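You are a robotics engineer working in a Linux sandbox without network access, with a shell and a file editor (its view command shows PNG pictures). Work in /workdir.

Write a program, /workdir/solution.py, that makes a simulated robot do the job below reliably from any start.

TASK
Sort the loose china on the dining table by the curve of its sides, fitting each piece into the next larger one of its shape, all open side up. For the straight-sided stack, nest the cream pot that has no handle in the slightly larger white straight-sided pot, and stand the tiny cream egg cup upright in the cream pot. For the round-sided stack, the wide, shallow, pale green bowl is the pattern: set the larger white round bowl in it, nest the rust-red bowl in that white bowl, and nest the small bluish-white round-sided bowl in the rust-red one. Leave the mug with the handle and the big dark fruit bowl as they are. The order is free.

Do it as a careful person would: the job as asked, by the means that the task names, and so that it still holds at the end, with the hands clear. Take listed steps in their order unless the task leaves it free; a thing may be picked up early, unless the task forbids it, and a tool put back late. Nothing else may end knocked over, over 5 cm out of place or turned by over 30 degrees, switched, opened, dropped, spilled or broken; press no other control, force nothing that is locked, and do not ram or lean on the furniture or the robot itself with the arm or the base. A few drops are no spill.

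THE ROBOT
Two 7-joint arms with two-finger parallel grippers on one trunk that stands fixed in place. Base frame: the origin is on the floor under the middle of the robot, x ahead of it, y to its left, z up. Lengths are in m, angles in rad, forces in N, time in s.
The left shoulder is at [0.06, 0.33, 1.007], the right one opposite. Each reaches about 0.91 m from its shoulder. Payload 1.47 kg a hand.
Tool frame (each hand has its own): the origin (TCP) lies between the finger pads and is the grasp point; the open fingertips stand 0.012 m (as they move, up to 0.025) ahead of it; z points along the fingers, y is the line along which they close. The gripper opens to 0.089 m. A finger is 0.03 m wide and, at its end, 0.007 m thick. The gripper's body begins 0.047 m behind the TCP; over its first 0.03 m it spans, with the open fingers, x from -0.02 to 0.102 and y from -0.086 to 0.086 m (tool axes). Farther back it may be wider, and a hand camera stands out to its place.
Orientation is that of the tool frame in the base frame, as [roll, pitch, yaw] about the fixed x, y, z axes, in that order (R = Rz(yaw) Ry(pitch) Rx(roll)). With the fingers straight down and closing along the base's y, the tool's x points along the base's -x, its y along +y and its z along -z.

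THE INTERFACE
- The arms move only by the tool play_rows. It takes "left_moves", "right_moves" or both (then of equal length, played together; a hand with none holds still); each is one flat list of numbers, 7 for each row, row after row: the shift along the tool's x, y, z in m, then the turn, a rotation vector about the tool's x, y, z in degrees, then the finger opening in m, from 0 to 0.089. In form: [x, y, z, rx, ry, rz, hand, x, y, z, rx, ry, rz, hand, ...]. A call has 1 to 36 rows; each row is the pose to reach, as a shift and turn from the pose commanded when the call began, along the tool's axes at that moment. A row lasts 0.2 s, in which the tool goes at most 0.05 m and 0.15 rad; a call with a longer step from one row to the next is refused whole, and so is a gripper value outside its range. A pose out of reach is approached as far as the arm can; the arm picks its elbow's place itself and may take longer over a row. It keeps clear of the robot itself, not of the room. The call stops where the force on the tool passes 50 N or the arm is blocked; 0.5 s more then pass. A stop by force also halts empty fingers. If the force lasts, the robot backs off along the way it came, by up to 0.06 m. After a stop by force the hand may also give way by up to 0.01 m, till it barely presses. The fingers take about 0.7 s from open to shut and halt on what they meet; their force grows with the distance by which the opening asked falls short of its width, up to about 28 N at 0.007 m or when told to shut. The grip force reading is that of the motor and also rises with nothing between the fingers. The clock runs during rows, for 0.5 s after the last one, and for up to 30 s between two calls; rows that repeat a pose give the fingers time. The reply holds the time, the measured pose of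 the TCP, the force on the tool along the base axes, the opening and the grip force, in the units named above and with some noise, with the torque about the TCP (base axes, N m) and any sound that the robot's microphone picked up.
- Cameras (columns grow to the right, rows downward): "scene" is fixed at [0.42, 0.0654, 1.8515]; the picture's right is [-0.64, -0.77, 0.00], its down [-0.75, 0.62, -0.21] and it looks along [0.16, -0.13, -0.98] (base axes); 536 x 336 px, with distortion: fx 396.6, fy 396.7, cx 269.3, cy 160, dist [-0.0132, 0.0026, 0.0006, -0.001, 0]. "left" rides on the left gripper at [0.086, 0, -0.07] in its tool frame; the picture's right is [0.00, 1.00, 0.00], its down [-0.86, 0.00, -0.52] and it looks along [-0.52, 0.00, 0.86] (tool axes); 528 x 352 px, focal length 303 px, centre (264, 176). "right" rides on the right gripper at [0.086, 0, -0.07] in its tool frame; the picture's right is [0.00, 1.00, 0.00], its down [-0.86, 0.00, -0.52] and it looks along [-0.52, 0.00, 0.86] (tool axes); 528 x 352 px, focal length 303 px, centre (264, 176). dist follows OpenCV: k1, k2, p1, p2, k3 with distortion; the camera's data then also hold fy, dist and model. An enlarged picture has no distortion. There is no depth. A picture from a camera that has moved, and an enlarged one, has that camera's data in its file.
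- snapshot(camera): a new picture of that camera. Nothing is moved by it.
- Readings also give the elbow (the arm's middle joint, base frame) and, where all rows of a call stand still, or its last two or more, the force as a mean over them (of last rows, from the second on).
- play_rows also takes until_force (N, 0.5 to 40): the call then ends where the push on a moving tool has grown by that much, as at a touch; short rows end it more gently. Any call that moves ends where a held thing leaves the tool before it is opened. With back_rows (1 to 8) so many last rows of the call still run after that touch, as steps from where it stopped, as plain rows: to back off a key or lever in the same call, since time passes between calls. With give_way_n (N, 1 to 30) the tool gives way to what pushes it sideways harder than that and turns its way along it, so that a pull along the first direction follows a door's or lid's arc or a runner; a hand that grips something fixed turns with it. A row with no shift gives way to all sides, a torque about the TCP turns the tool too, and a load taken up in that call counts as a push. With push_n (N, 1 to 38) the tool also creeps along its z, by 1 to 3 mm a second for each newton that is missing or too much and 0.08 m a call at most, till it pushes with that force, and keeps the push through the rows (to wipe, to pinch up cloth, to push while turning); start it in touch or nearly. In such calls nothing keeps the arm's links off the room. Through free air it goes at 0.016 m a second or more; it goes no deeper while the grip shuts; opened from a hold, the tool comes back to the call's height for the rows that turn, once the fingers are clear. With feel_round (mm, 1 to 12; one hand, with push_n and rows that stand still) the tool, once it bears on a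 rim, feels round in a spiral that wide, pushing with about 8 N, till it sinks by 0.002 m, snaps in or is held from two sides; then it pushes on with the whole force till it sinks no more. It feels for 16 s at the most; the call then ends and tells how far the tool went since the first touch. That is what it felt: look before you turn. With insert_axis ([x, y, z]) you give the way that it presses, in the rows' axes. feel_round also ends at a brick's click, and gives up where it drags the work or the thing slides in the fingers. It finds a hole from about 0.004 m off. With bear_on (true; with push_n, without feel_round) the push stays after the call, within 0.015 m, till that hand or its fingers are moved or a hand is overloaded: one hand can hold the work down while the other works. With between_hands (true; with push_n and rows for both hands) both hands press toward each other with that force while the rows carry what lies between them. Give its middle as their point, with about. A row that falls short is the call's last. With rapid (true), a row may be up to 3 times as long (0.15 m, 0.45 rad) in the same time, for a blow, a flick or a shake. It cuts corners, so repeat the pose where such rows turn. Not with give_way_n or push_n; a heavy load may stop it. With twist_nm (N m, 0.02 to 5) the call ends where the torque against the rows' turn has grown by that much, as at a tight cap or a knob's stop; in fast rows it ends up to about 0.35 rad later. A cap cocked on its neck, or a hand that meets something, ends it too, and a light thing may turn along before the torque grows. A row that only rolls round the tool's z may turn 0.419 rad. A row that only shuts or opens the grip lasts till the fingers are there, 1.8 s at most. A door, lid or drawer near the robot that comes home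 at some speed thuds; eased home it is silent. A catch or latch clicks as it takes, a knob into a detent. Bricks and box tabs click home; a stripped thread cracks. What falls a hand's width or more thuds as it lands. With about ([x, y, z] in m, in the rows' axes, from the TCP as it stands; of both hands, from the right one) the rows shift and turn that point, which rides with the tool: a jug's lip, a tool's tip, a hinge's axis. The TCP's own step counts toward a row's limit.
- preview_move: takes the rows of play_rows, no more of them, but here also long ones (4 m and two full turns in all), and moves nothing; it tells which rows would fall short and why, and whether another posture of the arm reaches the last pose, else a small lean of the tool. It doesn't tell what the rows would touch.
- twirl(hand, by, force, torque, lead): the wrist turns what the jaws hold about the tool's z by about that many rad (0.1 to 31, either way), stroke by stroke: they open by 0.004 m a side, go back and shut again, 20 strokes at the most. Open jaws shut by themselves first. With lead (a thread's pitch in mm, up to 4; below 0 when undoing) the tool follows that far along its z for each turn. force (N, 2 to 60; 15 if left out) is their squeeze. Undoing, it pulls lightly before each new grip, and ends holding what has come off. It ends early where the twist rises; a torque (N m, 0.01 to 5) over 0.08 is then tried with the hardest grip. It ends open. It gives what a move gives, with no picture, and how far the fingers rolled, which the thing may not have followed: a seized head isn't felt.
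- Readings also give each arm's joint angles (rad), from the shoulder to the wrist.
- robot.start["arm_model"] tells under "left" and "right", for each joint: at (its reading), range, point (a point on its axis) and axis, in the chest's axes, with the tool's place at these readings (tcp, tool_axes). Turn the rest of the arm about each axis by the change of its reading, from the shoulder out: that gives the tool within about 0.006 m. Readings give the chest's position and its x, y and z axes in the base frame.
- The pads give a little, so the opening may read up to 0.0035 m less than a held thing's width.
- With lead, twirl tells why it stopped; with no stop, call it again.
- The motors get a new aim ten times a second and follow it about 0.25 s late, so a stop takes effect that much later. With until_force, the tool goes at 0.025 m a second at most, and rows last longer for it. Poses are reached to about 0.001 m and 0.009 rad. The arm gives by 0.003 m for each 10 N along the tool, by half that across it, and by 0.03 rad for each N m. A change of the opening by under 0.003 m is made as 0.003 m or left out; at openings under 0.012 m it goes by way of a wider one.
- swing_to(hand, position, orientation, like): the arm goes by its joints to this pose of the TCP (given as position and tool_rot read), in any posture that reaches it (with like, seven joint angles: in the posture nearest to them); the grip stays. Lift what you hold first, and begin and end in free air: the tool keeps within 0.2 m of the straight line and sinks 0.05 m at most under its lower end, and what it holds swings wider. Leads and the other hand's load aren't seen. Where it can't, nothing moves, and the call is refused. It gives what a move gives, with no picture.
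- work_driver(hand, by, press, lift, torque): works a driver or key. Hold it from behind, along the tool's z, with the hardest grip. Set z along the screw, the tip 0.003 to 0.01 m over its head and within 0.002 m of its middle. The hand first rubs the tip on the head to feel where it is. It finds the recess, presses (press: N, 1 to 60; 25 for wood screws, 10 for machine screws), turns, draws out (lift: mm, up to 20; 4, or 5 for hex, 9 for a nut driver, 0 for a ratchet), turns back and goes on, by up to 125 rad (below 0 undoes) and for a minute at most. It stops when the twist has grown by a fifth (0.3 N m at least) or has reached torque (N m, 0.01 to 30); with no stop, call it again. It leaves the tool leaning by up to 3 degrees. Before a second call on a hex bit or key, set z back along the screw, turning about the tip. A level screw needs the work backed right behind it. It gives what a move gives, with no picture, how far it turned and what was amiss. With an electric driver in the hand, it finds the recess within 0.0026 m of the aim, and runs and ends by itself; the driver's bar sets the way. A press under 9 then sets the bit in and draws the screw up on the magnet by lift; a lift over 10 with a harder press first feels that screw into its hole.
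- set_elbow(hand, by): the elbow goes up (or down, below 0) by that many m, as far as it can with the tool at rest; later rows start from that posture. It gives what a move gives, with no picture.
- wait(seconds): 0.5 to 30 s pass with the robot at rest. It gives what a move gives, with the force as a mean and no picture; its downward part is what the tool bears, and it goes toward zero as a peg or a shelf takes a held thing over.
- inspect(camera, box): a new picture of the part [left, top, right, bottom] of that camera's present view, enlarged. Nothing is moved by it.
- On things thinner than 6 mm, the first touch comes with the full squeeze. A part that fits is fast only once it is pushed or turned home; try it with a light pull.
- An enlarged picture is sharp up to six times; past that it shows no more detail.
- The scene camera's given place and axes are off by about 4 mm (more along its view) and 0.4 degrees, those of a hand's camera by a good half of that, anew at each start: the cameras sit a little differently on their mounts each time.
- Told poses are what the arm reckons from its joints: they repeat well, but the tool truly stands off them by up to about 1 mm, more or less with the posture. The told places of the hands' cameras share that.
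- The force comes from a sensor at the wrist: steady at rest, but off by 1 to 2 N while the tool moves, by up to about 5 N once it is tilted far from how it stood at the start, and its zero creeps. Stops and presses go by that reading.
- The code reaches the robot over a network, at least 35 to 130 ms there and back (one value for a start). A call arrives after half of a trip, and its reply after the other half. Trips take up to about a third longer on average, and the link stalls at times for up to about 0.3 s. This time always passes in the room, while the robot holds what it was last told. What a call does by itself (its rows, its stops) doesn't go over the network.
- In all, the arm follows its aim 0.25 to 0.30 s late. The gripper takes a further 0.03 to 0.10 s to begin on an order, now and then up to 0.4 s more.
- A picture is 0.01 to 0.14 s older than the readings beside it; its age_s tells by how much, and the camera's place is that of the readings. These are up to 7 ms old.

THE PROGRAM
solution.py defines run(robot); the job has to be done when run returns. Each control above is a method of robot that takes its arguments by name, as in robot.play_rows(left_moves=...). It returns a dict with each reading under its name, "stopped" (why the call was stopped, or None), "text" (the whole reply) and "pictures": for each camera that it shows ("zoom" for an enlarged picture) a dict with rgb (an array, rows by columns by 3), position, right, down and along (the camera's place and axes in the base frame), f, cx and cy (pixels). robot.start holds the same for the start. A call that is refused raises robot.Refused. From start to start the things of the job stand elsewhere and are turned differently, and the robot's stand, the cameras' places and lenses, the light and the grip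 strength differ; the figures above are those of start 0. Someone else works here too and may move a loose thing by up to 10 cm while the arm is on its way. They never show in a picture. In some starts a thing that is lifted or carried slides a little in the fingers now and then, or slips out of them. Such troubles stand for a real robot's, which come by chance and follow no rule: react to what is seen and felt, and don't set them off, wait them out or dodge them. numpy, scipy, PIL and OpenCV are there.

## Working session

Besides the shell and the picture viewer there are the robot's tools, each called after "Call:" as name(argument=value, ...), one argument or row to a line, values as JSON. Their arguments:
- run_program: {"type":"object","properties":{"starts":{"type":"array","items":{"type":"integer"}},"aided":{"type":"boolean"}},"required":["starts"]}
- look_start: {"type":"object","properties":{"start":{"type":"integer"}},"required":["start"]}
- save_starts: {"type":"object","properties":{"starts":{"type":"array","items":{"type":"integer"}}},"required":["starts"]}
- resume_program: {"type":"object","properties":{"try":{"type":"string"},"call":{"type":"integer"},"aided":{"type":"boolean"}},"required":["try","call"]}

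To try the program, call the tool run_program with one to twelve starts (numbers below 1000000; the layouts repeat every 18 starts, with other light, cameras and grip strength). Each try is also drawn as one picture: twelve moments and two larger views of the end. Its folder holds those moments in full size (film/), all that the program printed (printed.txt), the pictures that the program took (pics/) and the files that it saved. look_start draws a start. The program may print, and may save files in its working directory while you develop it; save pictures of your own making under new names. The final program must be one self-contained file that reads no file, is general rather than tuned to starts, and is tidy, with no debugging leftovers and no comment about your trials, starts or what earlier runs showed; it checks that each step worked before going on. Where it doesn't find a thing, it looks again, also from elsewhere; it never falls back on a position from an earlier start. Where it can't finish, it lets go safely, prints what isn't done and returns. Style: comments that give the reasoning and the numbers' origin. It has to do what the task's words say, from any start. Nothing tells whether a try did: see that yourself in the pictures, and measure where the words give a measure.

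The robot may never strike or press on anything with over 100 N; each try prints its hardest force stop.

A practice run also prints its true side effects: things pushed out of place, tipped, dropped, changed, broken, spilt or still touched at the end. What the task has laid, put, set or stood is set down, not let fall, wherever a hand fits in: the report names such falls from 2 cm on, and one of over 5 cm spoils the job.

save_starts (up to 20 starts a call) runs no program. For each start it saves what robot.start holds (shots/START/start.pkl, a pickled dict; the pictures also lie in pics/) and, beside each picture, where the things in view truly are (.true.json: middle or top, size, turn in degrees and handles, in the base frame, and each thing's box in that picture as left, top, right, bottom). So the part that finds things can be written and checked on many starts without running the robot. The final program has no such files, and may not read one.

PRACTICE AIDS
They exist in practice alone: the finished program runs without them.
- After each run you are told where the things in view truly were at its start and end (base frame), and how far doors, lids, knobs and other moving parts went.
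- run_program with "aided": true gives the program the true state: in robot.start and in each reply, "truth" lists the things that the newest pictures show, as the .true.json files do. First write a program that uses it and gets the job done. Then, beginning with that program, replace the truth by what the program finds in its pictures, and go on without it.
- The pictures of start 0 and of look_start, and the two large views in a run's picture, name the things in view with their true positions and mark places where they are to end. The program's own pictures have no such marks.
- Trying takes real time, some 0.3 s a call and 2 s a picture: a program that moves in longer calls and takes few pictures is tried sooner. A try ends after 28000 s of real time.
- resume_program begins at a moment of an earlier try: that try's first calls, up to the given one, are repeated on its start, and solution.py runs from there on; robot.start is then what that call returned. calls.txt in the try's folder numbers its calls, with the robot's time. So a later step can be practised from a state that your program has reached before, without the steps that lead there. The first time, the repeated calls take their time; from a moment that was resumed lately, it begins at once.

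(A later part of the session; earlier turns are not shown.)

```bash
cd /workdir; ls; ls src dev; cat build.sh; wc -l src/*.py; cat src/p1_things.py
```

```text
build.sh
dev
pics
runs
shots
solution.py
src
start0
dev:
base.py
cands.pkl
collect.py
common.py
drop.py
drop2.py
e1.py
e2.py
e3.py
e4.py
e5.py
e6.py
exp1.py
falls.py
far.py
fing.py
fing2.py
logs.py
m0.png
m1.png
m2.png
mont.py
prof.py
reach.py
rimprof.py
searches.pkl
sheet.png
sheet.py
sheet2.png
shim.py
short.py
show.sh
summ.py
t_bias.py
t_cal.py
t_cal2.py
t_close.py
t_clut.py
t_collect.py
t_drag.py
t_edge.py
t_err.py
t_hand.py
t_hand2.py
t_held.py
t_held2.py
t_lean.py
t_loc.py
t_moves.py
t_nest.py
t_out.py
t_out2.py
t_out3.py
t_plan.py
t_reach.py
t_red.py
t_refit.py
t_route.py
t_s2.py
t_scene.py
t_scene2.py
t_search.py
t_show.py
t_span.py
t_sshow.py
t_stack.py
t_tone.py
t_top.py
tr.py
views.py
wrap.py

src:
p1_things.py
p2_see.py
p3_find.py
p4_survey.py
p5_arm.py
p6_plan.py
p7_job.py
#!/bin/sh
cd /workdir; if [ "$1" = dev ]; then cat src/p*.py dev/wrap.py $2 > solution.py; else cat src/p*.py > solution.py; fi; python3 -m py_compile solution.py && rm -rf __pycache__; wc -l solution.py
  175 src/p1_things.py
  265 src/p2_see.py
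   63 src/p3_find.py
  127 src/p4_survey.py
  202 src/p5_arm.py
  197 src/p6_plan.py
  296 src/p7_job.py
 1325 total
"""Nests the loose china on the table into a straight-sided and a round-sided stack.

Every piece is known by the circle of its rim. The fixed camera finds the pieces; a hand's
camera measures each one again just before it is gripped, while it is held and after it is
let go. A piece is pinched by its wall, carried low and lowered by feel. Whatever does not go
as expected ends that attempt safely, and the next one is planned from a new look at the table.
"""
from collections import Counter
from copy import copy
from dataclasses import dataclass

import cv2
import numpy as np
from scipy.spatial.transform import Rotation

UP = np.array([0.0, 0.0, 1.0])
TABLE = 0.76    # the dining table's height


class Trouble(Exception):
    """An attempt did not go as planned; the message says how."""


# ---------------------------------------------------------------------------- the china

@dataclass(frozen=True)
class Kind:
    """A piece of china. Sizes are measured off its outline from above and from the side."""
    name: str
    radius: float   # of the rim's outer edge
    height: float
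    floor: float    # height of the inner floor, on which the next smaller piece stands
    base: float     # radius of that floor
    lean: float     # of the upper wall from the vertical, degrees
    depth: float    # how far down the wall the fingers pinch it
    aside: float    # how far off its host's middle it is set, to make room for the outer finger


EGG_CUP = Kind("egg cup", 0.024, 0.048, 0.005, 0.017, 4, 0.015, 0.003)
CREAM_POT = Kind("cream pot", 0.040, 0.055, 0.005, 0.031, 6, 0.012, 0.003)
WHITE_POT = Kind("white pot", 0.050, 0.060, 0.005, 0.039, 6, 0.012, 0)
SMALL_BOWL = Kind("small bluish-white bowl", 0.055, 0.046, 0.007, 0.022, 15, 0.013, 0.005)
RED_BOWL = Kind("rust-red bowl", 0.070, 0.061, 0.007, 0.028, 15, 0.016, 0)
WHITE_BOWL = Kind("white bowl", 0.075, 0.056, 0.007, 0.031, 18, 0.020, 0)
GREEN_BOWL = Kind("pale green bowl", 0.105, 0.047, 0.007, 0.047, 30, 0.020, 0)
STACKS = ((WHITE_POT, CREAM_POT, EGG_CUP), (GREEN_BOWL, WHITE_BOWL, RED_BOWL, SMALL_BOWL))
HOSTS = {kind: stack[:rank] for stack in STACKS for rank, kind in enumerate(stack)}
POTS = STACKS[0][1:]    # these are tall enough to topple when they slip; a bowl rocks back
WALL = 0.0036       # thickness of every piece at its rim
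BEVEL = 0.0015      # the rim's two edges lie this much under its crest


@dataclass(frozen=True)
class Piece:
    """Where a piece is: the middle of its rim and the way in which it opens."""
    kind: Kind
    centre: np.ndarray
    axis: np.ndarray

    @property
    def tilt(self):
        return np.degrees(np.arccos(np.clip(self.axis[2], -1, 1)))

    @property
    def foot(self):
        return self.centre - self.kind.height * self.axis

    @property
    def middle(self):
        return self.centre - self.kind.height / 2 * self.axis

    @property
    def lift(self):
        """How high its lowest point is over the table."""
        return self.centre[2] - rest_height(self.kind, np.radians(self.tilt))

    def shifted(self, by):
        return Piece(self.kind, self.centre + by, self.axis)

    def seat(self, kind):
        """Where a piece of that kind is when it stands in the middle of this one."""
        return Piece(kind, self.foot + (self.kind.floor + kind.height) * self.axis, self.axis)

    def sits_in(self, host):
        """Whether it stands in the host, level and right down, as nearly as a picture tells.

        One picture gives a rim's place to 3 mm, its height to 8 mm and its tilt to a few degrees.
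        """
        seat = host.seat(self.kind).centre
        return (apart(self.centre, seat) < host.kind.radius - self.kind.radius + 0.003
                and self.tilt < 9 and abs(self.centre[2] - seat[2]) < 0.008)

    @property
    def stands(self):
        """Whether it stands on the table or a napkin, as nearly as a picture tells."""
        return self.kind.radius * np.radians(self.tilt) < 0.004 and self.foot[2] < TABLE + 0.008

    def touches(self, others):
        """Whether it is within a finger's breadth of another piece, so that it may lean on it."""
        return any(apart(self.centre, other.centre) < self.kind.radius + other.kind.radius + 0.012
                   for other in others)

    def rim(self):
        """Points round the rim."""
        return self.centre + self.kind.radius * spokes(self.axis, 24)[0]

    def hull(self):
        """Points on the outside: round the rim, the belly and the foot."""
        kind, out = self.kind, spokes(self.axis, 24)[0]
        belly = kind.radius - kind.height / 2 * np.tan(np.radians(kind.lean))
        rings = ((0, kind.radius), (0.5, belly), (1, kind.base + WALL))
        return np.vstack([self.centre - share * kind.height * self.axis + radius * out
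                          for share, radius in rings])

    def wall_distance(self, points):
        """How far points are from the wall, taken as a cone through the rim."""
        offset = points - self.centre
        height = offset @ self.axis
        radius = np.linalg.norm(offset - height[..., None] * self.axis, axis=-1)
        flat = np.stack([radius - self.kind.radius + WALL / 2, height], -1)
        lean = np.radians(self.kind.lean)
        down = np.array([-np.sin(lean), -np.cos(lean)])
        nearest = np.clip(flat @ down, 0, self.kind.height)[..., None] * down
        return np.linalg.norm(flat - nearest, axis=-1) - WALL / 2


def rest_height(kind, tilt):
    """The height of the rim's middle when the piece touches the table, with its foot or its rim."""
    return TABLE + np.maximum(kind.height * np.cos(tilt) + (kind.base + WALL / 2) * np.sin(tilt),
                              kind.radius * np.sin(tilt))


def standing(kind, point):
    """A piece that stands upright on the table at that place."""
    return Piece(kind, np.array([point[0], point[1], TABLE + kind.height]), UP)


def nested(kind, point):
    """A piece that stands at that place in all the larger ones of its stack."""
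    return standing(kind, point).shifted(sum(host.floor for host in HOSTS[kind]) * UP)


def upright(piece, height):
    """The piece set level, with its rim at that height."""
    return Piece(piece.kind, np.r_[piece.centre[:2], height], UP)


def apart(first, second):
    """The horizontal distance between two points."""
    return np.linalg.norm((first - second)[..., :2], axis=-1)


def unit(v):
    return v / np.linalg.norm(v, axis=-1, keepdims=True)


def level(azimuth):
    """Horizontal unit vectors."""
    return np.stack([np.cos(azimuth), np.sin(azimuth), np.zeros_like(azimuth)], -1)


def tilted(tilt, azimuth):
    """Unit vectors that lean from the vertical by `tilt` toward `azimuth`."""
    return np.sin(tilt)[..., None] * level(azimuth) + np.cos(tilt)[..., None] * UP


def spokes(axes, count):
    """For each axis: unit vectors from it to `count` points round it, and the tangents there."""
    axes = axes[..., None, :]
    first = unit(np.cross(axes, [0.6, 0.64, 0.48]))    # any direction that no axis takes
    second = np.cross(axes, first)
    angle = np.linspace(0, 2 * np.pi, count, endpoint=False)[:, None]
    return (np.cos(angle) * first + np.sin(angle) * second,
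            np.cos(angle) * second - np.sin(angle) * first)
```

```bash
cd /workdir; cat src/p2_see.py src/p3_find.py
```

```text
# ---------------------------------------------------------------------------- pictures

class View:
    """A picture and its camera, whose place may be known better than it is told."""

    def __init__(self, picture, origin=None):
        self.origin = np.asarray(picture["position"] if origin is None else origin, float)
        self.axes = np.array([picture[k] for k in ("right", "down", "along")], float)
        self.focal = np.array([picture["f"], picture.get("fy", picture["f"])])
        self.middle = np.array([picture["cx"], picture["cy"]]) - 0.5   # as array indices
        self.dist = picture.get("dist")
        self.rgb = np.asarray(picture["rgb"], np.float32)
        smooth = cv2.GaussianBlur(self.rgb, (0, 0), 0.8)    # against the sensor's grain
        du, dv = (cv2.Sobel(smooth, -1, *order, scale=1 / 8) for order in ((1, 0), (0, 1)))
        # Gradient products over all three colours: cream on wood differs in hue alone.
        # The fourth layer is 1 where the picture counts, 0 where something stands in front.
        self.layers = np.dstack([(du * du).mean(2), (du * dv).mean(2), (dv * dv).mean(2),
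                                 np.ones(self.rgb.shape[:2], np.float32)])
        # Red over green is about 1.0 on white china, 1.2 on the wood and 1.8 on the red bowl.
        self.redness = np.clip(((smooth[..., 0] + 4) / (smooth[..., 1] + 4) - 1.15) / 0.25, 0, 1)

    def project(self, points):
        local = (points - self.origin) @ self.axes.T
        flat = local[..., :2] / np.maximum(local[..., 2:], 0.005)
        if self.dist is not None:
            k1, k2, p1, p2, k3 = self.dist
            x, y = flat[..., 0], flat[..., 1]
            r2 = x * x + y * y
            radial = 1 + r2 * (k1 + r2 * (k2 + r2 * k3))
            flat = np.stack([x * radial + 2 * p1 * x * y + p2 * (r2 + 2 * x * x),
                             y * radial + p1 * (r2 + 2 * y * y) + 2 * p2 * x * y], -1)
        return flat * self.focal + self.middle

    @staticmethod
    def sample(image, pixels):
        """The image's values at rows of pixels; 0 outside it."""
        grid = pixels.reshape(-1, pixels.shape[-2], 2).astype(np.float32)
        values = cv2.remap(image, grid, None, cv2.INTER_LINEAR)
        return values.reshape(pixels.shape[:-1] + image.shape[2:])

    def hide(self, points):
        """Leaves out what lies behind the convex body with these corners."""
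        mask = np.zeros(self.rgb.shape[:2], np.uint8)
        outline = cv2.convexHull(np.int32(np.clip(self.project(points), -4000, 4000)))
        cv2.fillConvexPoly(mask, outline, 1)
        self.layers[cv2.dilate(mask, np.ones((5, 5), np.uint8)) > 0] = 0

    def blurred(self, sigma):
        """The view with its edges spread out, so that a rough guess already scores."""
        view = copy(self)
        view.layers = cv2.GaussianBlur(self.layers, (0, 0), sigma)
        return view

    def edge(self, pixels, direction):
        """How surely (0 to 1) an edge runs through the pixels that way, and if they count."""
        uu, uv, vv, counts = np.moveaxis(self.sample(self.layers, pixels), -1, 0)
        a, b = direction[..., 0], direction[..., 1]
        along = np.sqrt(np.maximum(uu * a * a + 2 * uv * a * b + vv * b * b, 0))
        across = np.sqrt(np.maximum(uu + vv - along * along, 0))
        # 6 grey levels a pixel is about three times what the wood's grain gives.
        return np.maximum(across - along, 0) / (across + 6), counts

    def rim_score(self, kind, centres, axes, count=72):
        """How well rims at these places match the picture, and what share of each is in view."""
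        out, tangent = spokes(axes, count)
        centres, axes = centres[..., None, :], axes[..., None, :]
        outer = centres + kind.radius * out - BEVEL * axes
        pixels = self.project(outer)
        direction = unit(self.project(outer + 1e-4 * tangent) - pixels + 1e-9)
        score, counts = self.edge(pixels, direction)
        # The crest and the inner edge are fainter, but they tell which edge is the outer one.
        crest = self.project(outer - WALL / 2 * out + BEVEL * axes)
        inner = self.project(outer - WALL * out)
        fainter = np.maximum(self.edge(crest, direction)[0], self.edge(inner, direction)[0])
        score = (0.55 * score + 0.45 * fainter) * counts
        if kind is RED_BOWL:    # nested, it has a much brighter rim 5 mm outside its own
            score *= 0.35 + 0.8 * self.sample(self.redness, crest)
        seen = counts.mean(-1)
        return score.mean(-1) / np.maximum(seen, 0.25), seen    # a short arc proves little

    def outline_score(self, kind, centres, axes, count=48):
        """How well pots match the picture by their rim, foot and sides, whichever way they lie."""
        out, tangent = spokes(axes, count)
        centres, axes, foot = centres[:, None], axes[:, None], kind.base + WALL
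        sight = self.origin - centres
        ahead, near = (sight * axes).sum(-1), (sight * out).sum(-1) > 0
        # Each part is a row of points, the stretch that each stands for, and whether it shows.
        arc = 2 * np.pi / count * tangent
        parts = [(centres + kind.radius * out - BEVEL * axes, kind.radius * arc,
                  near | (ahead > 0)),
                 (centres + foot * out - (kind.height - BEVEL) * axes, foot * arc,
                  near | (ahead < -kind.height))]
        shares = np.linspace(0.1, 0.9, count // 4)[:, None]
        for side in (1, -1):
            across = side * unit(np.cross(axes, sight))
            down = (foot - kind.radius) * across - kind.height * axes
            line = centres + kind.radius * across + shares * down
            parts.append((line, np.broadcast_to(down / len(shares), line.shape),
                          np.ones(line.shape[:2], bool)))
        points, stretches, shows = map(np.hstack, zip(*parts))
        pixels = self.project(points)
        runs = self.project(points + 0.01 * stretches) - pixels + 1e-9
        score, counts = self.edge(pixels, unit(runs))
        weights = np.linalg.norm(runs, axis=-1) * shows
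        seen = np.maximum((weights * counts).sum(1), 0.7 * weights.sum(1))  # a part proves less
        return (weights * counts * score).sum(1) / seen


def best_fit(score, start, spread, rounds=14, count=160):
    """Climbs from `start` to the parameters with the best score (cross-entropy method)."""
    random = np.random.default_rng(0)
    mean, cov = np.array(start, float), np.diag(np.square(spread))
    best = (-np.inf, mean)
    for _ in range(rounds):
        trials = random.multivariate_normal(mean, cov, count, method="eigh")
        trials[0] = best[1]
        scores = score(trials)
        order = np.argsort(-scores)[:count // 8]
        best = (scores[order[0]], trials[order[0]])
        steps = trials[order] - mean
        mean, cov = trials[order].mean(0), 0.3 * cov + 0.7 * steps.T @ steps / len(steps)
    return best


def fit_rim(view, guess, sideways, lengthways, tilt):
    """The piece near `guess` that fits the picture best, its score and its share in view.

    The three spreads say how far off the guess may well be: across its axis and along it (m)
    and in tilt (degrees). They are the width of the search and of a mild pull toward the guess.
    """
    kind = guess.kind
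    frame = np.vstack([spokes(guess.axis, 4)[0][:2], guess.axis])
    spread = np.array([sideways, sideways, lengthways, np.radians(tilt), np.radians(tilt)])

    def place(q):
        return guess.centre + q[..., :3] @ frame, unit(guess.axis + q[..., 3:] @ frame[:2])

    def score(q, count=72):
        return view.rim_score(kind, *place(q), count)[0] - 0.006 * np.square(q / spread).sum(-1)

    # An edge is only about 3 pixels wide, so seeds come from a grid of half that pitch.
    pitch = 1.5 * np.linalg.norm(guess.centre - view.origin) / view.focal[0]
    pitch = max(pitch, sideways / 10)
    steps = np.arange(-2.2 * sideways, 2.2 * sideways + pitch / 2, pitch)
    heights = lengthways * np.array([-1.0, 0.0, 1.0] if lengthways > 0.002 else [0.0])
    grid = np.stack(np.meshgrid(steps, steps, heights, [0.0], [0.0]), -1).reshape(-1, 5)
    scores, fits = score(grid, 36), []
    for _ in range(3):
        seed = grid[np.argmax(scores)]
        fits.append(best_fit(score, seed, np.r_[[1.5 * pitch] * 2, 0.6 * spread[2:]]))
        scores[np.linalg.norm(grid[:, :2] - seed[:2], axis=1) < 3 * pitch] = -1
    piece = Piece(kind, *place(max(fits, key=lambda fit: fit[0])[1]))
    return (piece, *view.rim_score(kind, piece.centre, piece.axis))


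def best_places(match, views, kind, centres, axes):
    """The pieces that match all the views best, climbed to from these guesses, with their scores.

    `match` rates many places of a piece in one view.
    """
    scale = np.repeat([1, kind.radius], 3)      # how far each parameter moves the rim

    def score(views, q, count=48):
        values = [match(view, kind, q[:, :3], unit(q[:, 3:]), count) for view in views]
        return (np.min(values, 0) * 2 + np.max(values, 0)) / 3

    def climb(views, start, reach):
        return best_fit(lambda q: score(views, q), start, reach / scale, 10)

    coarse = [view.blurred(3) for view in views]
    guesses = np.hstack([centres, axes])
    scores = np.hstack([score(coarse, part, 16) for part in np.array_split(guesses, 60)])
    for _ in range(20):
        seed = guesses[np.argmax(scores)]
        scores[np.linalg.norm((guesses - seed) * scale, axis=1) < 0.015] = -1
        value, q = climb(views, climb(coarse, seed, 0.004)[1], 0.0015)
        piece = Piece(kind, q[:3], unit(q[3:]))
        if piece.lift > -0.008:
            yield piece, value


def search_rim(views, guess, others):
    """Seeks a piece that may have slid away or come to lean on another. Returns it and its score.

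    One view leaves open whether an edge is the rim's outer one or the inner one of a nearer rim,
    and which way an ellipse is tilted. Two views from places apart settle both.
    """
    def match(view, kind, centres, axes, count):
        value, seen = view.rim_score(kind, centres, axes, count)
        facing = (axes * unit(view.origin - centres)).sum(1)
        # A rim half hidden or seen edge-on would match any stretch of edge.
        return value * np.minimum(seen / 0.6, 1) * np.clip(facing / 0.4, 0, 1)

    kind, random, count = guess.kind, np.random.default_rng(0), 300000
    tilt = np.radians(60) * random.random(count)
    axes = tilted(tilt, random.uniform(0, 2 * np.pi, count))
    centres = guess.centre + random.normal(0, 0.04, (count, 3))
    centres[:, 2] = rest_height(kind, tilt) + 0.04 * random.random(count)   # up on a wall
    fits = [(guess, 0)]
    for piece, value in best_places(match, views, kind, centres, axes):
        if piece.stands:
            fits.append((upright(piece, piece.centre[2]), value))
        elif piece.touches(others):     # else it would have nothing to rest on
            fits.append((piece, value))
    return max(fits, key=lambda fit: fit[1])


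def search_outline(views, guess, others):
    """Seeks a pot that has toppled, on the table or on other china. Returns it and its score."""
    kind, random, count = guess.kind, np.random.default_rng(0), 200000
    flat = np.radians(90 - kind.lean)

    def match(view, kind, centres, axes, count):    # in doubt, it lies flat on the table
        off = ((centres[:, 2] - rest_height(kind, flat)) ** 2
               + (kind.height * (axes[:, 2] - np.cos(flat))) ** 2)
        return view.outline_score(kind, centres, axes, count) + 0.05 * np.exp(-off / 0.004 ** 2)

    loose = np.arange(count) % 2    # half of the guesses are turned any way, and may be higher
    tilt = np.where(loose, np.arccos(random.uniform(-1, 1, count)), flat)
    axes = tilted(tilt, random.uniform(0, 2 * np.pi, count))
    centres = guess.middle + random.normal(0, 0.025, (count, 3)) + kind.height / 2 * axes
    centres[:, 2] = rest_height(kind, tilt) + 0.05 * loose * random.random(count) ** 2
    fits = [(piece, value) for piece, value in best_places(match, views, kind, centres, axes)
            if piece.lift < 0.006 or piece.touches(others)]
    return max(fits + [(guess, 0)], key=lambda fit: fit[1])


# Straight stretches of a wide-open finger's outline as its own camera sees them, in the tool
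# frame with y counted from the pad: the tip, the plate's back, the pad's far side and its end.
# Each has the direction that leads off the finger.
FINGER_OUTLINE = np.array([
    [(0.0151, 0.0020, 0.0109), (0.0151, 0.0069, 0.0109), (0, 0, 1)],
    [(0.0151, 0.0079, 0.0094), (0.0151, 0.0079, 0.0019), (0, 1, 0)],
    [(-0.0151, 0.0006, 0.0084), (-0.0151, 0.0006, -0.0106), (0, -1, 0)],
    [(0.0121, 0.0006, 0.0114), (-0.0121, 0.0006, 0.0114), (0, -1, 0)]])


def camera_mount(picture, position, rotation, opening):
    """Where a hand's camera truly sits in the tool frame, judged by the wide-open fingers."""
    view = View(picture)
    grey = cv2.GaussianBlur(view.rgb.mean(2), (0, 0), 1.0)
    points, normals = [], []
    for mirror in ([1, 1, 1], [1, -1, 1]):
        for first, last, off in FINGER_OUTLINE:
            line = (np.linspace(first, last, 8) + [0, opening / 2, 0]) * mirror
            line = position + line @ rotation.T
            pixels = view.project(line)
            normal = unit((pixels[-1] - pixels[0])[::-1] * [1, -1])
            outside = view.project(line[0] + 0.001 * rotation @ (off * mirror)) - pixels[0]
            points.extend(line)
            normals.extend([normal * np.sign(normal @ outside)] * len(line))
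    points, normals = np.array(points), 1.2 * np.array(normals)

    def contrast(shifts):
        pixels = view.project(points - (shifts @ rotation.T)[:, None])
        rise = view.sample(grey, pixels + normals) - view.sample(grey, pixels - normals)
        return np.sqrt(np.maximum(rise, 0)).mean(1)

    steps = np.arange(-0.008, 0.0081, 0.0008)   # the mounts scatter by 2 mm; four times that
    grid = np.stack(np.meshgrid(steps, steps, steps), -1).reshape(-1, 3)
    value, shift = best_fit(contrast, grid[np.argmax(contrast(grid))], [0.0006] * 3)
    told = (view.origin - position) @ rotation
    return told + shift if value > 5 else told      # dark fingers on a light ground give 7 to 10


class TopView:
    """The fixed camera's picture, redrawn as a map of the level plane at one height."""
    PITCH = 0.0025                  # about one pixel of that camera on the table
    CORNER = np.array([0.25, -0.9])  # with SIZE: all that either arm can reach ahead
    SIZE = (360, 720)

    def __init__(self, view, height):
        self.view, self.height = view, height
        cells = np.stack(np.meshgrid(*map(np.arange, self.SIZE), indexing="ij"), -1)
        self.points = np.dstack([self.CORNER + cells * self.PITCH, np.full(self.SIZE, height)])
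        self.pixels = view.project(self.points)
        self.rgb = view.sample(view.rgb, self.pixels)

    def rings(self, kinds, count=32):
        """For each kind, the places that look most like a rim of its size, with their scores."""
        totals = {kind: 0.0 for kind in kinds}
        for angle in np.linspace(0, np.pi, count // 2, endpoint=False):
            ahead = self.view.project(self.points + 1e-4 * level(angle + np.pi / 2))
            edges = self.view.edge(self.pixels, unit(ahead - self.pixels))[0].astype(np.float32)
            for kind in kinds:
                for side in (1, -1):
                    # At this scale the rim's edges merge; the inner is the stronger on pots.
                    pair = []
                    for radius in (kind.radius, kind.radius - WALL):
                        dx, dy = side * radius / self.PITCH * level(angle)[:2]
                        pair.append(cv2.warpAffine(edges, np.array([[1, 0, -dy], [0, 1, -dx]]),
                                                   self.SIZE[::-1]))
                    totals[kind] += (np.maximum(*pair) + np.add(*pair) / 2) / 2 / count
        found = {}
        for kind, total in totals.items():
            peaks = np.argwhere((total == cv2.dilate(total, np.ones((9, 9)))) & (total > 0.2))
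            peaks = sorted(map(tuple, peaks), key=lambda peak: -total[peak])[:15]
            found[kind] = [(total[peak], self.points[peak]) for peak in peaks]
        return found


def along_ray(view, point, height):
    """The point at that height which the camera sees in the same place."""
    ray = point - view.origin
    return view.origin + ray * (height - view.origin[2]) / ray[..., 2:]


def tone(rgb):
    """Brightness, redness (over green) and blueness (over green) as logarithms."""
    r, g, b = np.moveaxis(np.log(np.asarray(rgb) + 4), -1, 0)
    return np.stack([g, r - g, b - g], -1)


def tones(view, piece):
    """The tone of a piece's inner wall and of its floor."""
    kind, out = piece.kind, spokes(piece.axis, 24)[0]
    # The wall is read on the half that faces the camera, 6 and 12 mm under the rim.
    facing = out[np.argsort(out @ (view.origin - piece.centre))[:12]]
    wall = [piece.centre - depth * piece.axis
            + (kind.radius - WALL - depth * np.tan(np.radians(kind.lean))) * facing
            for depth in (0.006, 0.012)]
    # On a slanting view the near wall hides part of the floor, so look a little farther.
    middle = piece.foot + kind.floor * piece.axis
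    middle = 0.7 * middle + 0.3 * along_ray(view, piece.centre, middle[2])
    floor = [middle + kind.base * share * out for share in (0.2, 0.4)]
    return np.array([tone(np.median(view.sample(view.rgb, view.project(np.vstack(part))), 0))
                     for part in (wall, floor)])
```

```bash
cd /workdir; cat src/p4_survey.py src/p5_arm.py
```

```text
# ---------------------------------------------------------------------------- the survey

# Tones of the inner wall and the floor relative to the wood, which cancels light and colour cast.
TONES = {WHITE_POT: [[0.05, -0.12, 0.21], [-0.20, -0.14, 0.23]],
         CREAM_POT: [[0.10, -0.05, 0.05], [-0.53, -0.01, -0.01]],
         EGG_CUP: [[-0.31, -0.02, 0.01], [-1.04, -0.01, -0.01]],
         GREEN_BOWL: [[-0.08, -0.21, 0.12], [0.11, -0.20, 0.13]],
         WHITE_BOWL: [[0.26, -0.10, 0.17], [0.25, -0.10, 0.16]],
         RED_BOWL: [[-0.66, 0.53, -0.14], [-0.70, 0.47, -0.05]],
         SMALL_BOWL: [[0.11, -0.14, 0.23], [0.13, -0.14, 0.23]]}
POT_OUTSIDE = [0.28, -0.07, 0.09]     # the same for the side or foot of a toppled one
TONE_SCATTER = np.array([[0.12, 0.04, 0.04], [0.16, 0.04, 0.04]])
LIKELY = 0.3    # for a rim's score less its misfit in tone; wood grain stays under this
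ASTRAY = 0.18   # a piece may be moved by 0.1 m, and one that slips may skid on by a bowl's radius


class Survey:
    """What one picture of the table shows: the pieces that are open to view, and bare wood."""

    def __init__(self, robot, camera, view, heights, known):
        """`heights` has the kinds to look for, with the heights at which their rims should be.

        A piece that is `known` is sought only as far round as it can have been moved or fallen.
        """
        self.view = view
        top = TopView(view, TABLE + 0.053)      # the loose rims lie within 8 mm of this height
        ahead = (abs(top.points[..., 0] - 0.75) < 0.2) & (abs(top.points[..., 1]) < 0.35)
        self.wood = tone(np.median(top.rgb[ahead & top.rgb.any(2)], 0))
        zooms, rated = [], []
        for kind, rings in top.rings(list(heights)).items():
            guesses = [(score, Piece(kind, along_ray(view, point, heights[kind]), UP))
                       for score, point in rings]
            guesses = sorted(((score - self.off_tone(guess), guess) for score, guess in guesses
                              if apart(guess.centre, known.get(kind, guess).centre) < ASTRAY),
                             key=lambda pair: -pair[0])
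            for value, guess in guesses[:3]:
                if value < LIKELY:
                    break
                zoom = next((z for place, z in zooms if apart(place, guess.centre) < 0.03), None)
                if zoom is None:
                    zoom = self.enlarge(robot, camera, guess)
                    zooms.append((guess.centre, zoom))
                piece, score, _ = fit_rim(zoom, guess, 0.003, 0.002, 1)
                rated.append((score - self.off_tone(piece), piece))
        self.pieces = {}
        for value, piece in sorted(rated, key=lambda pair: -pair[0]):
            taken = any(apart(piece.centre, other.centre) < max(piece.kind.radius, kind.radius)
                        for kind, other in self.pieces.items())
            if value > LIKELY and piece.kind not in self.pieces and not taken:
                self.pieces[piece.kind] = piece

    def off_tone(self, piece):
        """What a piece's colour takes off its rim's score."""
        miss = tones(self.view, piece) - self.wood - TONES[piece.kind]
        return 0.04 * np.linalg.norm(miss / TONE_SCATTER)

    def enlarge(self, robot, camera, piece):
        """A view of the piece with a margin, at about 0.5 mm a pixel for the small ones."""
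        scale = self.view.focal[0] / np.linalg.norm(piece.centre - self.view.origin)
        half = scale * max(0.085, piece.kind.radius + 0.03) * np.array([1.6, 1])
        middle, size = self.view.project(piece.centre), self.view.rgb.shape[1::-1]
        box = np.r_[np.maximum(middle - half, 0), np.minimum(middle + half, size)]
        picture = robot.inspect(camera=camera, box=[int(side) for side in box])["pictures"]["zoom"]
        return View(picture, self.view.origin)

    def toppled(self, kind, others):
        """Places where a pot seems to lie on its side or stand on its head, the likeliest first."""
        view = self.view.blurred(0.8)
        for other in others:
            view.hide(other.hull())
        axes = np.vstack([level(np.radians(np.arange(0, 180, 15))), -UP])
        patch, rated = 0.008 * spokes(UP, 6)[0], []
        for x in np.arange(0.45, 1.0, 0.004):       # as far as the arms reach
            cells = np.array([(x, y, TABLE + kind.radius) for y in np.arange(-0.55, 0.55, 0.004)])
            seen = tone(np.median(view.sample(view.rgb, view.project(cells[:, None] + patch)), 1))
            miss = np.linalg.norm((seen - self.wood - POT_OUTSIDE) / TONE_SCATTER[0], axis=1)
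            centres = (cells[:, None] + kind.height / 2 * axes).reshape(-1, 3)
            scores = view.outline_score(kind, centres, np.tile(axes, (len(cells), 1)), 16)
            rated.extend(zip(scores.reshape(len(cells), -1).max(1) - 0.04 * miss, cells))
        places = []
        for value, cell in sorted(rated, key=lambda pair: -pair[0]):
            if value > 0.2 and all(apart(cell, place) > 0.05 for place in places):
                places.append(cell)
                print(round(value,2),end=' ')
        return places[:2]

    def bare(self, points):
        """Whether the camera sees wood, lit or shaded, through these points: nothing is there."""
        seen = tone(self.view.sample(self.view.rgb, self.view.project(points))) - self.wood
        return (abs(seen[..., 0] + 0.15) < 0.5) & (abs(seen[..., 1:]) < 0.1).all(-1)


class Table:
    """What is known of the table and of the china on it."""

    def __init__(self):
        self.pieces = {}        # each as it was last seen
        self.survey = None      # the fixed camera's last
        self.front = np.inf     # the top reaches at least this near the robot: a piece stood there

    def take(self, survey):
        self.survey = survey
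        self.pieces.update(survey.pieces)

    def note(self, piece):
        """Takes in a piece that a hand's camera has measured."""
        survey = self.survey
        rough = survey.pieces.pop(piece.kind, None)
        if rough and apart(rough.centre, piece.centre) < 0.03 and piece.tilt < 5:
            # The fixed camera errs by up to 2 cm, but by much the same all over the table.
            error = (piece.centre - rough.centre) * [1, 1, 0]
            survey.view.origin = survey.view.origin + error
            survey.pieces = {kind: other.shifted(error) for kind, other in survey.pieces.items()}
            self.take(survey)
        self.pieces[piece.kind] = piece
        self.front = min(self.front, piece.foot[0] - piece.kind.base)

    def others(self, kind):
        return [piece for piece in self.pieces.values() if piece.kind is not kind]

    def cluttered(self, points):
        """Whether something other than the china may be at these points."""
        china = [apart(along_ray(self.survey.view, points, piece.centre[2]), piece.centre)
                 < piece.kind.radius + 0.02 for piece in self.pieces.values()]
        return ~(self.survey.bare(points) | np.any(china, 0))


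# ---------------------------------------------------------------------------- the arms

WIDE = 0.089    # the gripper's full opening
TIP = 0.024     # nearly shut fingertips stand this far ahead of the TCP


@dataclass(frozen=True)
class Pose:
    """The TCP's position and the tool's axes (as columns) in the base frame."""
    position: np.ndarray
    rotation: np.ndarray

    @property
    def heading(self):
        """The azimuth of the side on which the hand's camera stands out."""
        return np.arctan2(self.rotation[1, 0], self.rotation[0, 0])

    def shifted(self, by):
        return Pose(self.position + by, self.rotation)

    def place(self, points):
        """Points of the tool frame in the base frame."""
        return self.position + points @ self.rotation.T

    def carrying(self, held):
        """A piece of the tool frame in the base frame."""
        return Piece(held.kind, self.place(held.centre), self.rotation @ held.axis)

    def holding(self, piece):
        """A piece of the base frame in the tool frame."""
        return Piece(piece.kind, (piece.centre - self.position) @ self.rotation,
                     piece.axis @ self.rotation)


def leaning(heading, lean=0.0):
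    """Tool axes with the camera toward `heading` and the fingers leaning that way from plumb."""
    return Rotation.from_euler("xyz", [np.pi, -lean, heading]).as_matrix()


def blend(start, goal, shares, about):
    """Poses between two others, with the tool-frame point `about` on a straight line.

    The heading never passes the robot's own side, where the last joint has its stop.
    """
    ends = [Rotation.from_matrix(leaning(p.heading).T @ p.rotation) for p in (start, goal)]
    turn = (ends[0].inv() * ends[1]).as_rotvec()
    poses = []
    for share in shares:
        rotation = (leaning(start.heading + share * (goal.heading - start.heading))
                    @ (ends[0] * Rotation.from_rotvec(share * turn)).as_matrix())
        point = (1 - share) * start.place(about) + share * goal.place(about)
        poses.append(Pose(point - rotation @ about, rotation))
    return poses


def finger_corners(opening, side):
    """The corners of one finger (tool frame): 7 mm thick at its tip, 20 mm at the knuckle."""
    tip = np.interp(opening, [0.035, 0.05, 0.07, WIDE], [TIP, 0.022, 0.018, 0.012])
    outline = ((0, tip), (0.008, tip), (0, tip - 0.045), (0.02, tip - 0.045))
    return np.array([(x, side * (opening / 2 + y), z) for x in (-0.016, 0.016) for y, z in outline])


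class Arm:
    """One arm with its gripper and camera."""

    def __init__(self, robot, name):
        self.robot, self.name = robot, name
        self.sign = 1 if name == "left" else -1
        self.shoulder = np.array([0.06, self.sign * 0.33, 1.007])
        self.reply = robot.start
        self.asked = WIDE
        self.parked = False
        self.mount = camera_mount(robot.start["pictures"][name], self.pose.position,
                                  self.pose.rotation, self.reading("opening"))

    def reading(self, what):
        return self.reply[f"{self.name}_{what}"]

    @property
    def pose(self):
        return Pose(np.array(self.reading("position")),
                    Rotation.from_euler("xyz", self.reading("tool_rot")).as_matrix())

    def holds(self):
        """Whether a wall is between the shut fingers: it reads 4 mm or more, air reads 0."""
        if self.asked == 0 and self.reading("finger_force") < 15:   # still shutting, or giving way
            self.grip(0)
        return self.asked == 0 and self.reading("opening") > 0.002

    def bearing(self, point):
        return np.arctan2(*(point - self.shoulder)[1::-1])

    def strain(self, pose):
        """How awkward a pose is for the arm: 0 if easy, about 1 near a limit, inf beyond it.

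        The lengths come from robot.start["arm_model"]. The wrist lies 0.247 m behind the TCP
        and 0.076 m off the tool's axis, toward the shoulder. The upper arm is 0.298 m long, and
        the forearm 0.351 m, with its axis 0.22 rad under the line from the elbow to the wrist.
        """
        along = pose.rotation[:, 2]
        way = pose.position - 0.247 * along - self.shoulder
        way -= 0.076 * unit(way - (way @ along) * along)
        span = np.linalg.norm(way)
        if not 0.2 < span < 0.64:
            return np.inf
        dip = np.arccos((span ** 2 + 0.351 ** 2 - 0.298 ** 2) / (2 * span * 0.351)) + 0.22
        bend = np.arccos(along @ way / span) - dip
        if bend < 0.2:      # past straight, the wrist flips over and the arm loses its reach
            return np.inf
        # Levelling a piece that droops in the fingers can take another 0.02 m of the span.
        return max(0, span - 0.6) / 0.04 + max(0, span - 0.62) / 0.01 + max(0, 0.5 - bend) / 0.3

    def look(self):
        """A new picture from the hand's camera, with the fingers left out."""
        pose = self.pose
        picture = self.robot.snapshot(camera=self.name)["pictures"][self.name]
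        view = View(picture, pose.place(self.mount))
        for side in (1, -1):
            view.hide(pose.place(finger_corners(self.reading("opening"), side)))
        return view

    def rows(self, poses):
        """The poses as the robot's rows. These count from the measured pose, not the commanded
        one, which takes out the arm's sag under a load."""
        start, rows = self.pose, []
        for pose in poses:
            turn = Rotation.from_matrix(start.rotation.T @ pose.rotation)
            rows += [*(pose.position - start.position) @ start.rotation,
                     *turn.as_rotvec(degrees=True), self.asked]
        return {f"{self.name}_moves": [float(number) for number in rows]}

    def can_pass(self, stations):
        """Whether the joints can take the tool from here through all these poses."""
        poses = blend(self.pose, stations[0], np.linspace(0.2, 0.8, 4), np.zeros(3)) + stations
        return "fall short" not in self.robot.preview_move(**self.rows(poses))["text"]

    def follow(self, poses, slack=0.008, **options):
        """Goes through the poses, one a row. Returns why it was stopped, if it was."""
        self.parked = False
        for first in range(0, len(poses), 24):      # 24 rows make less than half a turn
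            part = poses[max(first - 1, 0):first + 24]      # one again, for an arm that lags
            self.reply = self.robot.play_rows(**self.rows(part), **options)
            if self.reply["stopped"]:
                return self.reply["stopped"]
            if np.linalg.norm(self.pose.position - part[-1].position) > slack:
                raise Trouble(f"the {self.name} arm falls short of its aim")
        return None

    def line(self, goal, step, about=np.zeros(3)):
        """The rows of a straight move, each at most `step` m and 0.12 rad long."""
        probes = blend(self.pose, goal, np.linspace(0, 1, 9), about)
        need = max(max(np.linalg.norm(b.position - a.position) / step,
                       Rotation.from_matrix(a.rotation.T @ b.rotation).magnitude() / 0.12)
                   for a, b in zip(probes, probes[1:]))
        count = max(1, int(np.ceil(8 * need)))
        return blend(self.pose, goal, np.arange(1, count + 1) / count, about)

    def go(self, poses, **options):
        """A move through free air."""
        stopped = self.follow(poses, **options)
        if stopped:
            raise Trouble(f"the {self.name} arm was {stopped}")

    def move(self, goal, opening=None, step=0.035):
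        if opening is not None:
            self.asked = opening
        self.go(self.line(goal, step))

    def withdraw(self, goal):
        """A slow move away from the china, as far toward the goal as the arm reaches."""
        self.go(self.line(goal, 0.012), slack=np.inf)

    def feel(self, goal, force):
        """A slow move that ends at a touch. Returns whether something stopped it."""
        return self.follow(self.line(goal, 0.004), until_force=force) is not None

    def grip(self, opening):
        self.asked = opening
        self.reply = self.robot.play_rows(**{f"{self.name}_moves": [0, 0, 0, 0, 0, 0, opening]})

    def park(self):
        """Goes beside the table, out of the fixed camera's way and the other arm's.

        The swing also sets the posture. With the elbow out and the second joint positive, the
        arm can stretch to any part of the table without its first joint meeting a stop.
        """
        if self.parked:
            return
        position = np.array([0.38, self.sign * 0.58, 1.03])
        rotation = leaning(self.bearing(position))
        try:
            self.reply = self.robot.swing_to(
                hand=self.name, position=position.tolist(),
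                orientation=Rotation.from_matrix(rotation).as_euler("xyz").tolist(),
                like=[-2.2, 0.5, 1.6, 2.0, -0.5, 1.3, 0.2])
        except self.robot.Refused:      # the swing would stray too far; rows keep the posture
            self.move(Pose(position, rotation))
        if self.reply["stopped"]:
            raise Trouble(f"the {self.name} arm was {self.reply['stopped']}")
        self.parked = True
```

```bash
cd /workdir; cat src/p6_plan.py
```

```text
# ---------------------------------------------------------------------------- planning

STANDOFF = 0.085    # from this far back along the wall the camera sees a piece's whole rim
HEADINGS = np.radians(np.arange(-110, 111, 10))     # what the wrist allows about the arm's bearing
# The gripper's body and camera (tool frame), with the fingers' links as they stand when shut.
BODY = np.array([(x, y, z) for x in (-0.02, 0.04, 0.102) for y in (-0.06, 0, 0.06)
                 for z in (-0.047, -0.1)] + [(0, -0.055, -0.033), (0, 0.055, -0.033)])
CLEAR = 0.022       # under a carried piece's foot; a slide in the fingers takes up to half of it
PINCH_OPENING = 0.024   # puts the inner finger in the middle of the egg cup, the tightest place


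@dataclass(frozen=True)
class Pinch:
    """A grip on a piece's wall, with one finger inside and one outside.

    The piece lies toward `side` (+1 or -1) of the tool's y axis. The fingers lie flat on the wall
    and may `slant` along it (rad), which lets the wrist stay nearer to the shoulder.
    """
    kind: Kind
    side: int
    slant: float

    @property
    def down(self):
        """The way down the wall, in the tool frame."""
        return np.array([-np.sin(self.slant), 0, np.cos(self.slant)])

    def backed(self, pose, by=STANDOFF):
        """The pose drawn back up the wall."""
        return pose.shifted(-by * pose.rotation @ self.down)

    @property
    def held(self):
        """The piece in the tool frame."""
        kind, lean = self.kind, np.radians(self.kind.lean)
        inward = np.array([0, self.side, 0])
        axis = np.sin(lean) * inward - np.cos(lean) * self.down
        out = -np.cos(lean) * inward - np.sin(lean) * self.down
        # The outer pad touches with its middle, the inner with its edges, 15 mm to each side.
        outer = 0.985 * kind.radius     # the walls are faceted; this is their mean radius
        radius = (outer + np.sqrt((outer - WALL) ** 2 - 0.015 ** 2)) / 2
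        depth = kind.depth - 0.008 * np.sin(self.slant)     # a slanting finger's corner dips
        return Piece(kind, np.array([0, 0, TIP]) - radius * out - depth * self.down, axis)

    def slid(self, pose):
        """Rim middles and axes that the piece can take by sliding, drooping and swinging."""
        held, pivot = self.held, np.array([0, 0, TIP]) - self.kind.depth * self.down
        slide, droop, swing = np.random.default_rng(0).uniform(-1, 1, (3, 3000, 1))
        along_wall = np.cross([0, 1, 0], self.down)
        turns = Rotation.from_rotvec(0.35 * droop * along_wall + 0.25 * swing * [0, 1, 0])
        slides = self.kind.depth * abs(slide) * self.down
        centres = pivot + slides + turns.apply(held.centre - pivot)
        return pose.place(centres), turns.apply(held.axis) @ pose.rotation.T


def pose_for(held, piece, heading):
    """The tool pose, with the camera toward `heading`, that puts a held piece where `piece` is."""
    def frame(axis, ahead):
        across = unit(np.cross(axis, ahead))
        return np.column_stack([np.cross(across, axis), across, axis])

    rotation = frame(piece.axis, level(heading)) @ frame(held.axis, np.array([1.0, 0, 0])).T
    return Pose(piece.centre - rotation @ held.centre, rotation)


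def awkwardness(arm, pinch, piece, heading, others, table):
    """What speaks against holding a piece at that place with that heading; inf if it can't be."""
    pose = pose_for(pinch.held, piece, heading)
    lifted = pose_for(pinch.held, upright(piece, piece.centre[2] + STANDOFF), heading)
    strain = max(arm.strain(p) for p in (pose, pinch.backed(pose), lifted))
    if strain == np.inf:
        return np.inf
    finger = finger_corners(PINCH_OPENING, -pinch.side)
    points = pose.place(np.vstack([finger, finger * [0, 1, 1], BODY]))
    room = np.min([other.wall_distance(points) for other in others] + [points[:, 2] - TABLE])
    if room < -0.002:       # more than the error of these outlines
        return np.inf
    return (strain + 3 * max(0, 1 - room / 0.02) + 2 * table.cluttered(pose.place(BODY)).mean()
            + 0.2 * abs(heading - arm.bearing(piece.centre)))


@dataclass(frozen=True)
class Plan:
    """Which arm takes a piece how, and with which headings it picks it up and sets it down."""
    arm: Arm
    pinch: Pinch
    pick: float
    put: float
    cost: float

    @property
    def grip(self):
        return self.pinch.kind, self.arm, self.pinch.side


def best_heading(arm, pinch, piece, others, table):
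    headings = arm.bearing(piece.centre) + HEADINGS
    costs = [awkwardness(arm, pinch, piece, heading, others, table) for heading in headings]
    return min(zip(costs, headings))


def plans(arms, piece, goal, table):
    """All ways to bring a piece to its goal in one carry, the best first."""
    others = table.others(piece.kind)
    beside = [other for other in others if apart(other.centre, goal.centre) > other.kind.radius]
    found = []
    for arm in arms:
        for side in (1, -1):
            # A slant leaves less of the pads on the wall, but a far or leaning piece needs it.
            for slant in range(0, 56, 5):
                pinch = Pinch(piece.kind, side, np.radians(slant))
                first, pick = best_heading(arm, pinch, piece, others, table)
                if first < np.inf:
                    second, put = best_heading(arm, pinch, goal, beside, table)
                    found.append(Plan(arm, pinch, pick, put, first + second + slant / 8))
    return sorted((plan for plan in found if plan.cost < np.inf), key=lambda plan: plan.cost)


def relay(arms, piece, goal, table):
    """The cost of having one arm leave the piece for the other, the spot, and the plans to it."""
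    kind = piece.kind
    shared = np.arange(0.5, 0.8, 0.02), np.arange(-0.2, 0.21, 0.02)     # where both arms reach
    cells = np.stack(np.meshgrid(*shared, [TABLE]), -1).reshape(-1, 3)
    disc = np.vstack([share * (kind.radius + 0.02) * spokes(UP, 24)[0] for share in (0.3, 0.65, 1)])
    free = table.survey.bare(cells[:, None] + disc).mean(1) > 0.97
    free &= cells[:, 0] > table.front + kind.radius + 0.01
    for other in table.others(kind):
        free &= apart(cells, other.centre) > other.kind.radius + kind.radius + 0.03
    options = [(np.inf, None, [])]
    for cell in sorted(cells[free], key=lambda cell: apart(cell, np.array([0.62, 0, 0])))[:12:3]:
        spot = standing(kind, cell)
        there, on = plans(arms, piece, spot, table), plans(arms, spot, goal, table)
        if there and on:
            options.append((there[0].cost + on[0].cost, spot, there))
    return min(options, key=lambda option: option[0])


def route(piece, goal, table):
    """The places of the rim's middle on the way to above the goal.

    A piece that slips comes to least harm low over bare wood. So the way bends round the other
    china and off the table's edge, and rises only where something has to be passed over.
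    """
    kind, others = piece.kind, table.others(piece.kind)
    t = np.linspace(0, 1, 61)[:, None]
    straight = piece.centre + t * t * (3 - 2 * t) * (goal.centre - piece.centre)
    across = np.cross(UP, unit(goal.centre - piece.centre + 1e-6))
    bulges = np.linspace(-0.3, 0.3, 13)
    ways = np.array([straight + 3 * t * (1 - t) * ((1 - t) * first + t * second) * across
                     for first in bulges for second in bulges])
    under, overlap = np.full(ways.shape[:2], TABLE), np.zeros(ways.shape[:2])
    for other in others:    # the margin is for the outer finger and for what the survey errs
        depth = other.kind.radius + kind.radius + 0.025 - apart(ways, other.centre)
        under = np.maximum(under, np.where(depth > 0, other.centre[2], TABLE))
        overlap = np.maximum(overlap, depth / 0.03)
    outline = TABLE * UP + (kind.radius + 0.01) * spokes(UP, 12)[0]
    clutter = table.cluttered(ways[..., None, :] * [1, 1, 0] + outline).mean(-1)
    brink = np.maximum(table.front + kind.base + 0.03 - ways[..., 0], 0) / 0.03
    beyond = ways[..., 0] > max(piece.centre[0], goal.centre[0]) + 0.005    # toward full stretch
    # The weights are the lengths of detour that one length of such a way is worth.
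    risk = 2 * (under > TABLE) + 4 * (overlap + brink) + 3 * clutter + 20 * beyond
    steps = apart(ways[:, 1:], ways[:, :-1])
    best = np.argmin((steps * (1 + risk[:, 1:])).sum(1))
    way, gone = ways[best], np.r_[0, np.cumsum(steps[best])]
    ramps = under[best] - 1.5 * abs(gone[:, None] - gone)   # it rises ahead of each rim
    way[:, 2] = ramps.max(1) + CLEAR + kind.height
    return way


def carry_poses(held, way, first, last, step):
    """Tool poses that take a level piece along a way while the heading goes from first to last."""
    # The TCP swings round the piece, and a row may turn by 0.15 rad: both count toward a step.
    length = np.r_[0, np.cumsum(np.linalg.norm(np.diff(way, axis=0), axis=1) + 1e-6)]
    turn = abs(last - first)
    count = int(max((length[-1] + turn * held.kind.radius) / step, turn * 0.2 / step)) + 1
    shares = np.linspace(0, 1, count + 1)
    places = np.column_stack([np.interp(shares * length[-1], length, column) for column in way.T])
    return [pose_for(held, Piece(held.kind, place, UP), first + share * (last - first))
            for share, place in zip(shares, places)]


def look_poses(arm, point, distance):
    """Poses that show a point in the middle of the picture, the best first.

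    A view about 30 degrees off plumb shows both where a rim is and how it is tilted.
    """
    bearing, rated = arm.bearing(point), []
    for lean in np.radians([0, 15, 30, 45]):
        for turn in np.radians([0, 45, -45, 90, -90]):
            rotation = leaning(bearing, lean) @ Rotation.from_rotvec([0, 0, turn]).as_matrix()
            sight = rotation @ unit(np.array([-0.4, 0, 0.9]))   # just over the fingertips
            pose = Pose(point - distance * sight - rotation @ [0.086, 0, -0.07], rotation)
            slant = abs(np.arccos(-sight[2]) - np.radians(30))
            rated.append((2 * arm.strain(pose) + 2 * slant + 0.2 * abs(turn), pose))
    return [pose for cost, pose in sorted(rated, key=lambda pair: pair[0]) if cost < np.inf]
```

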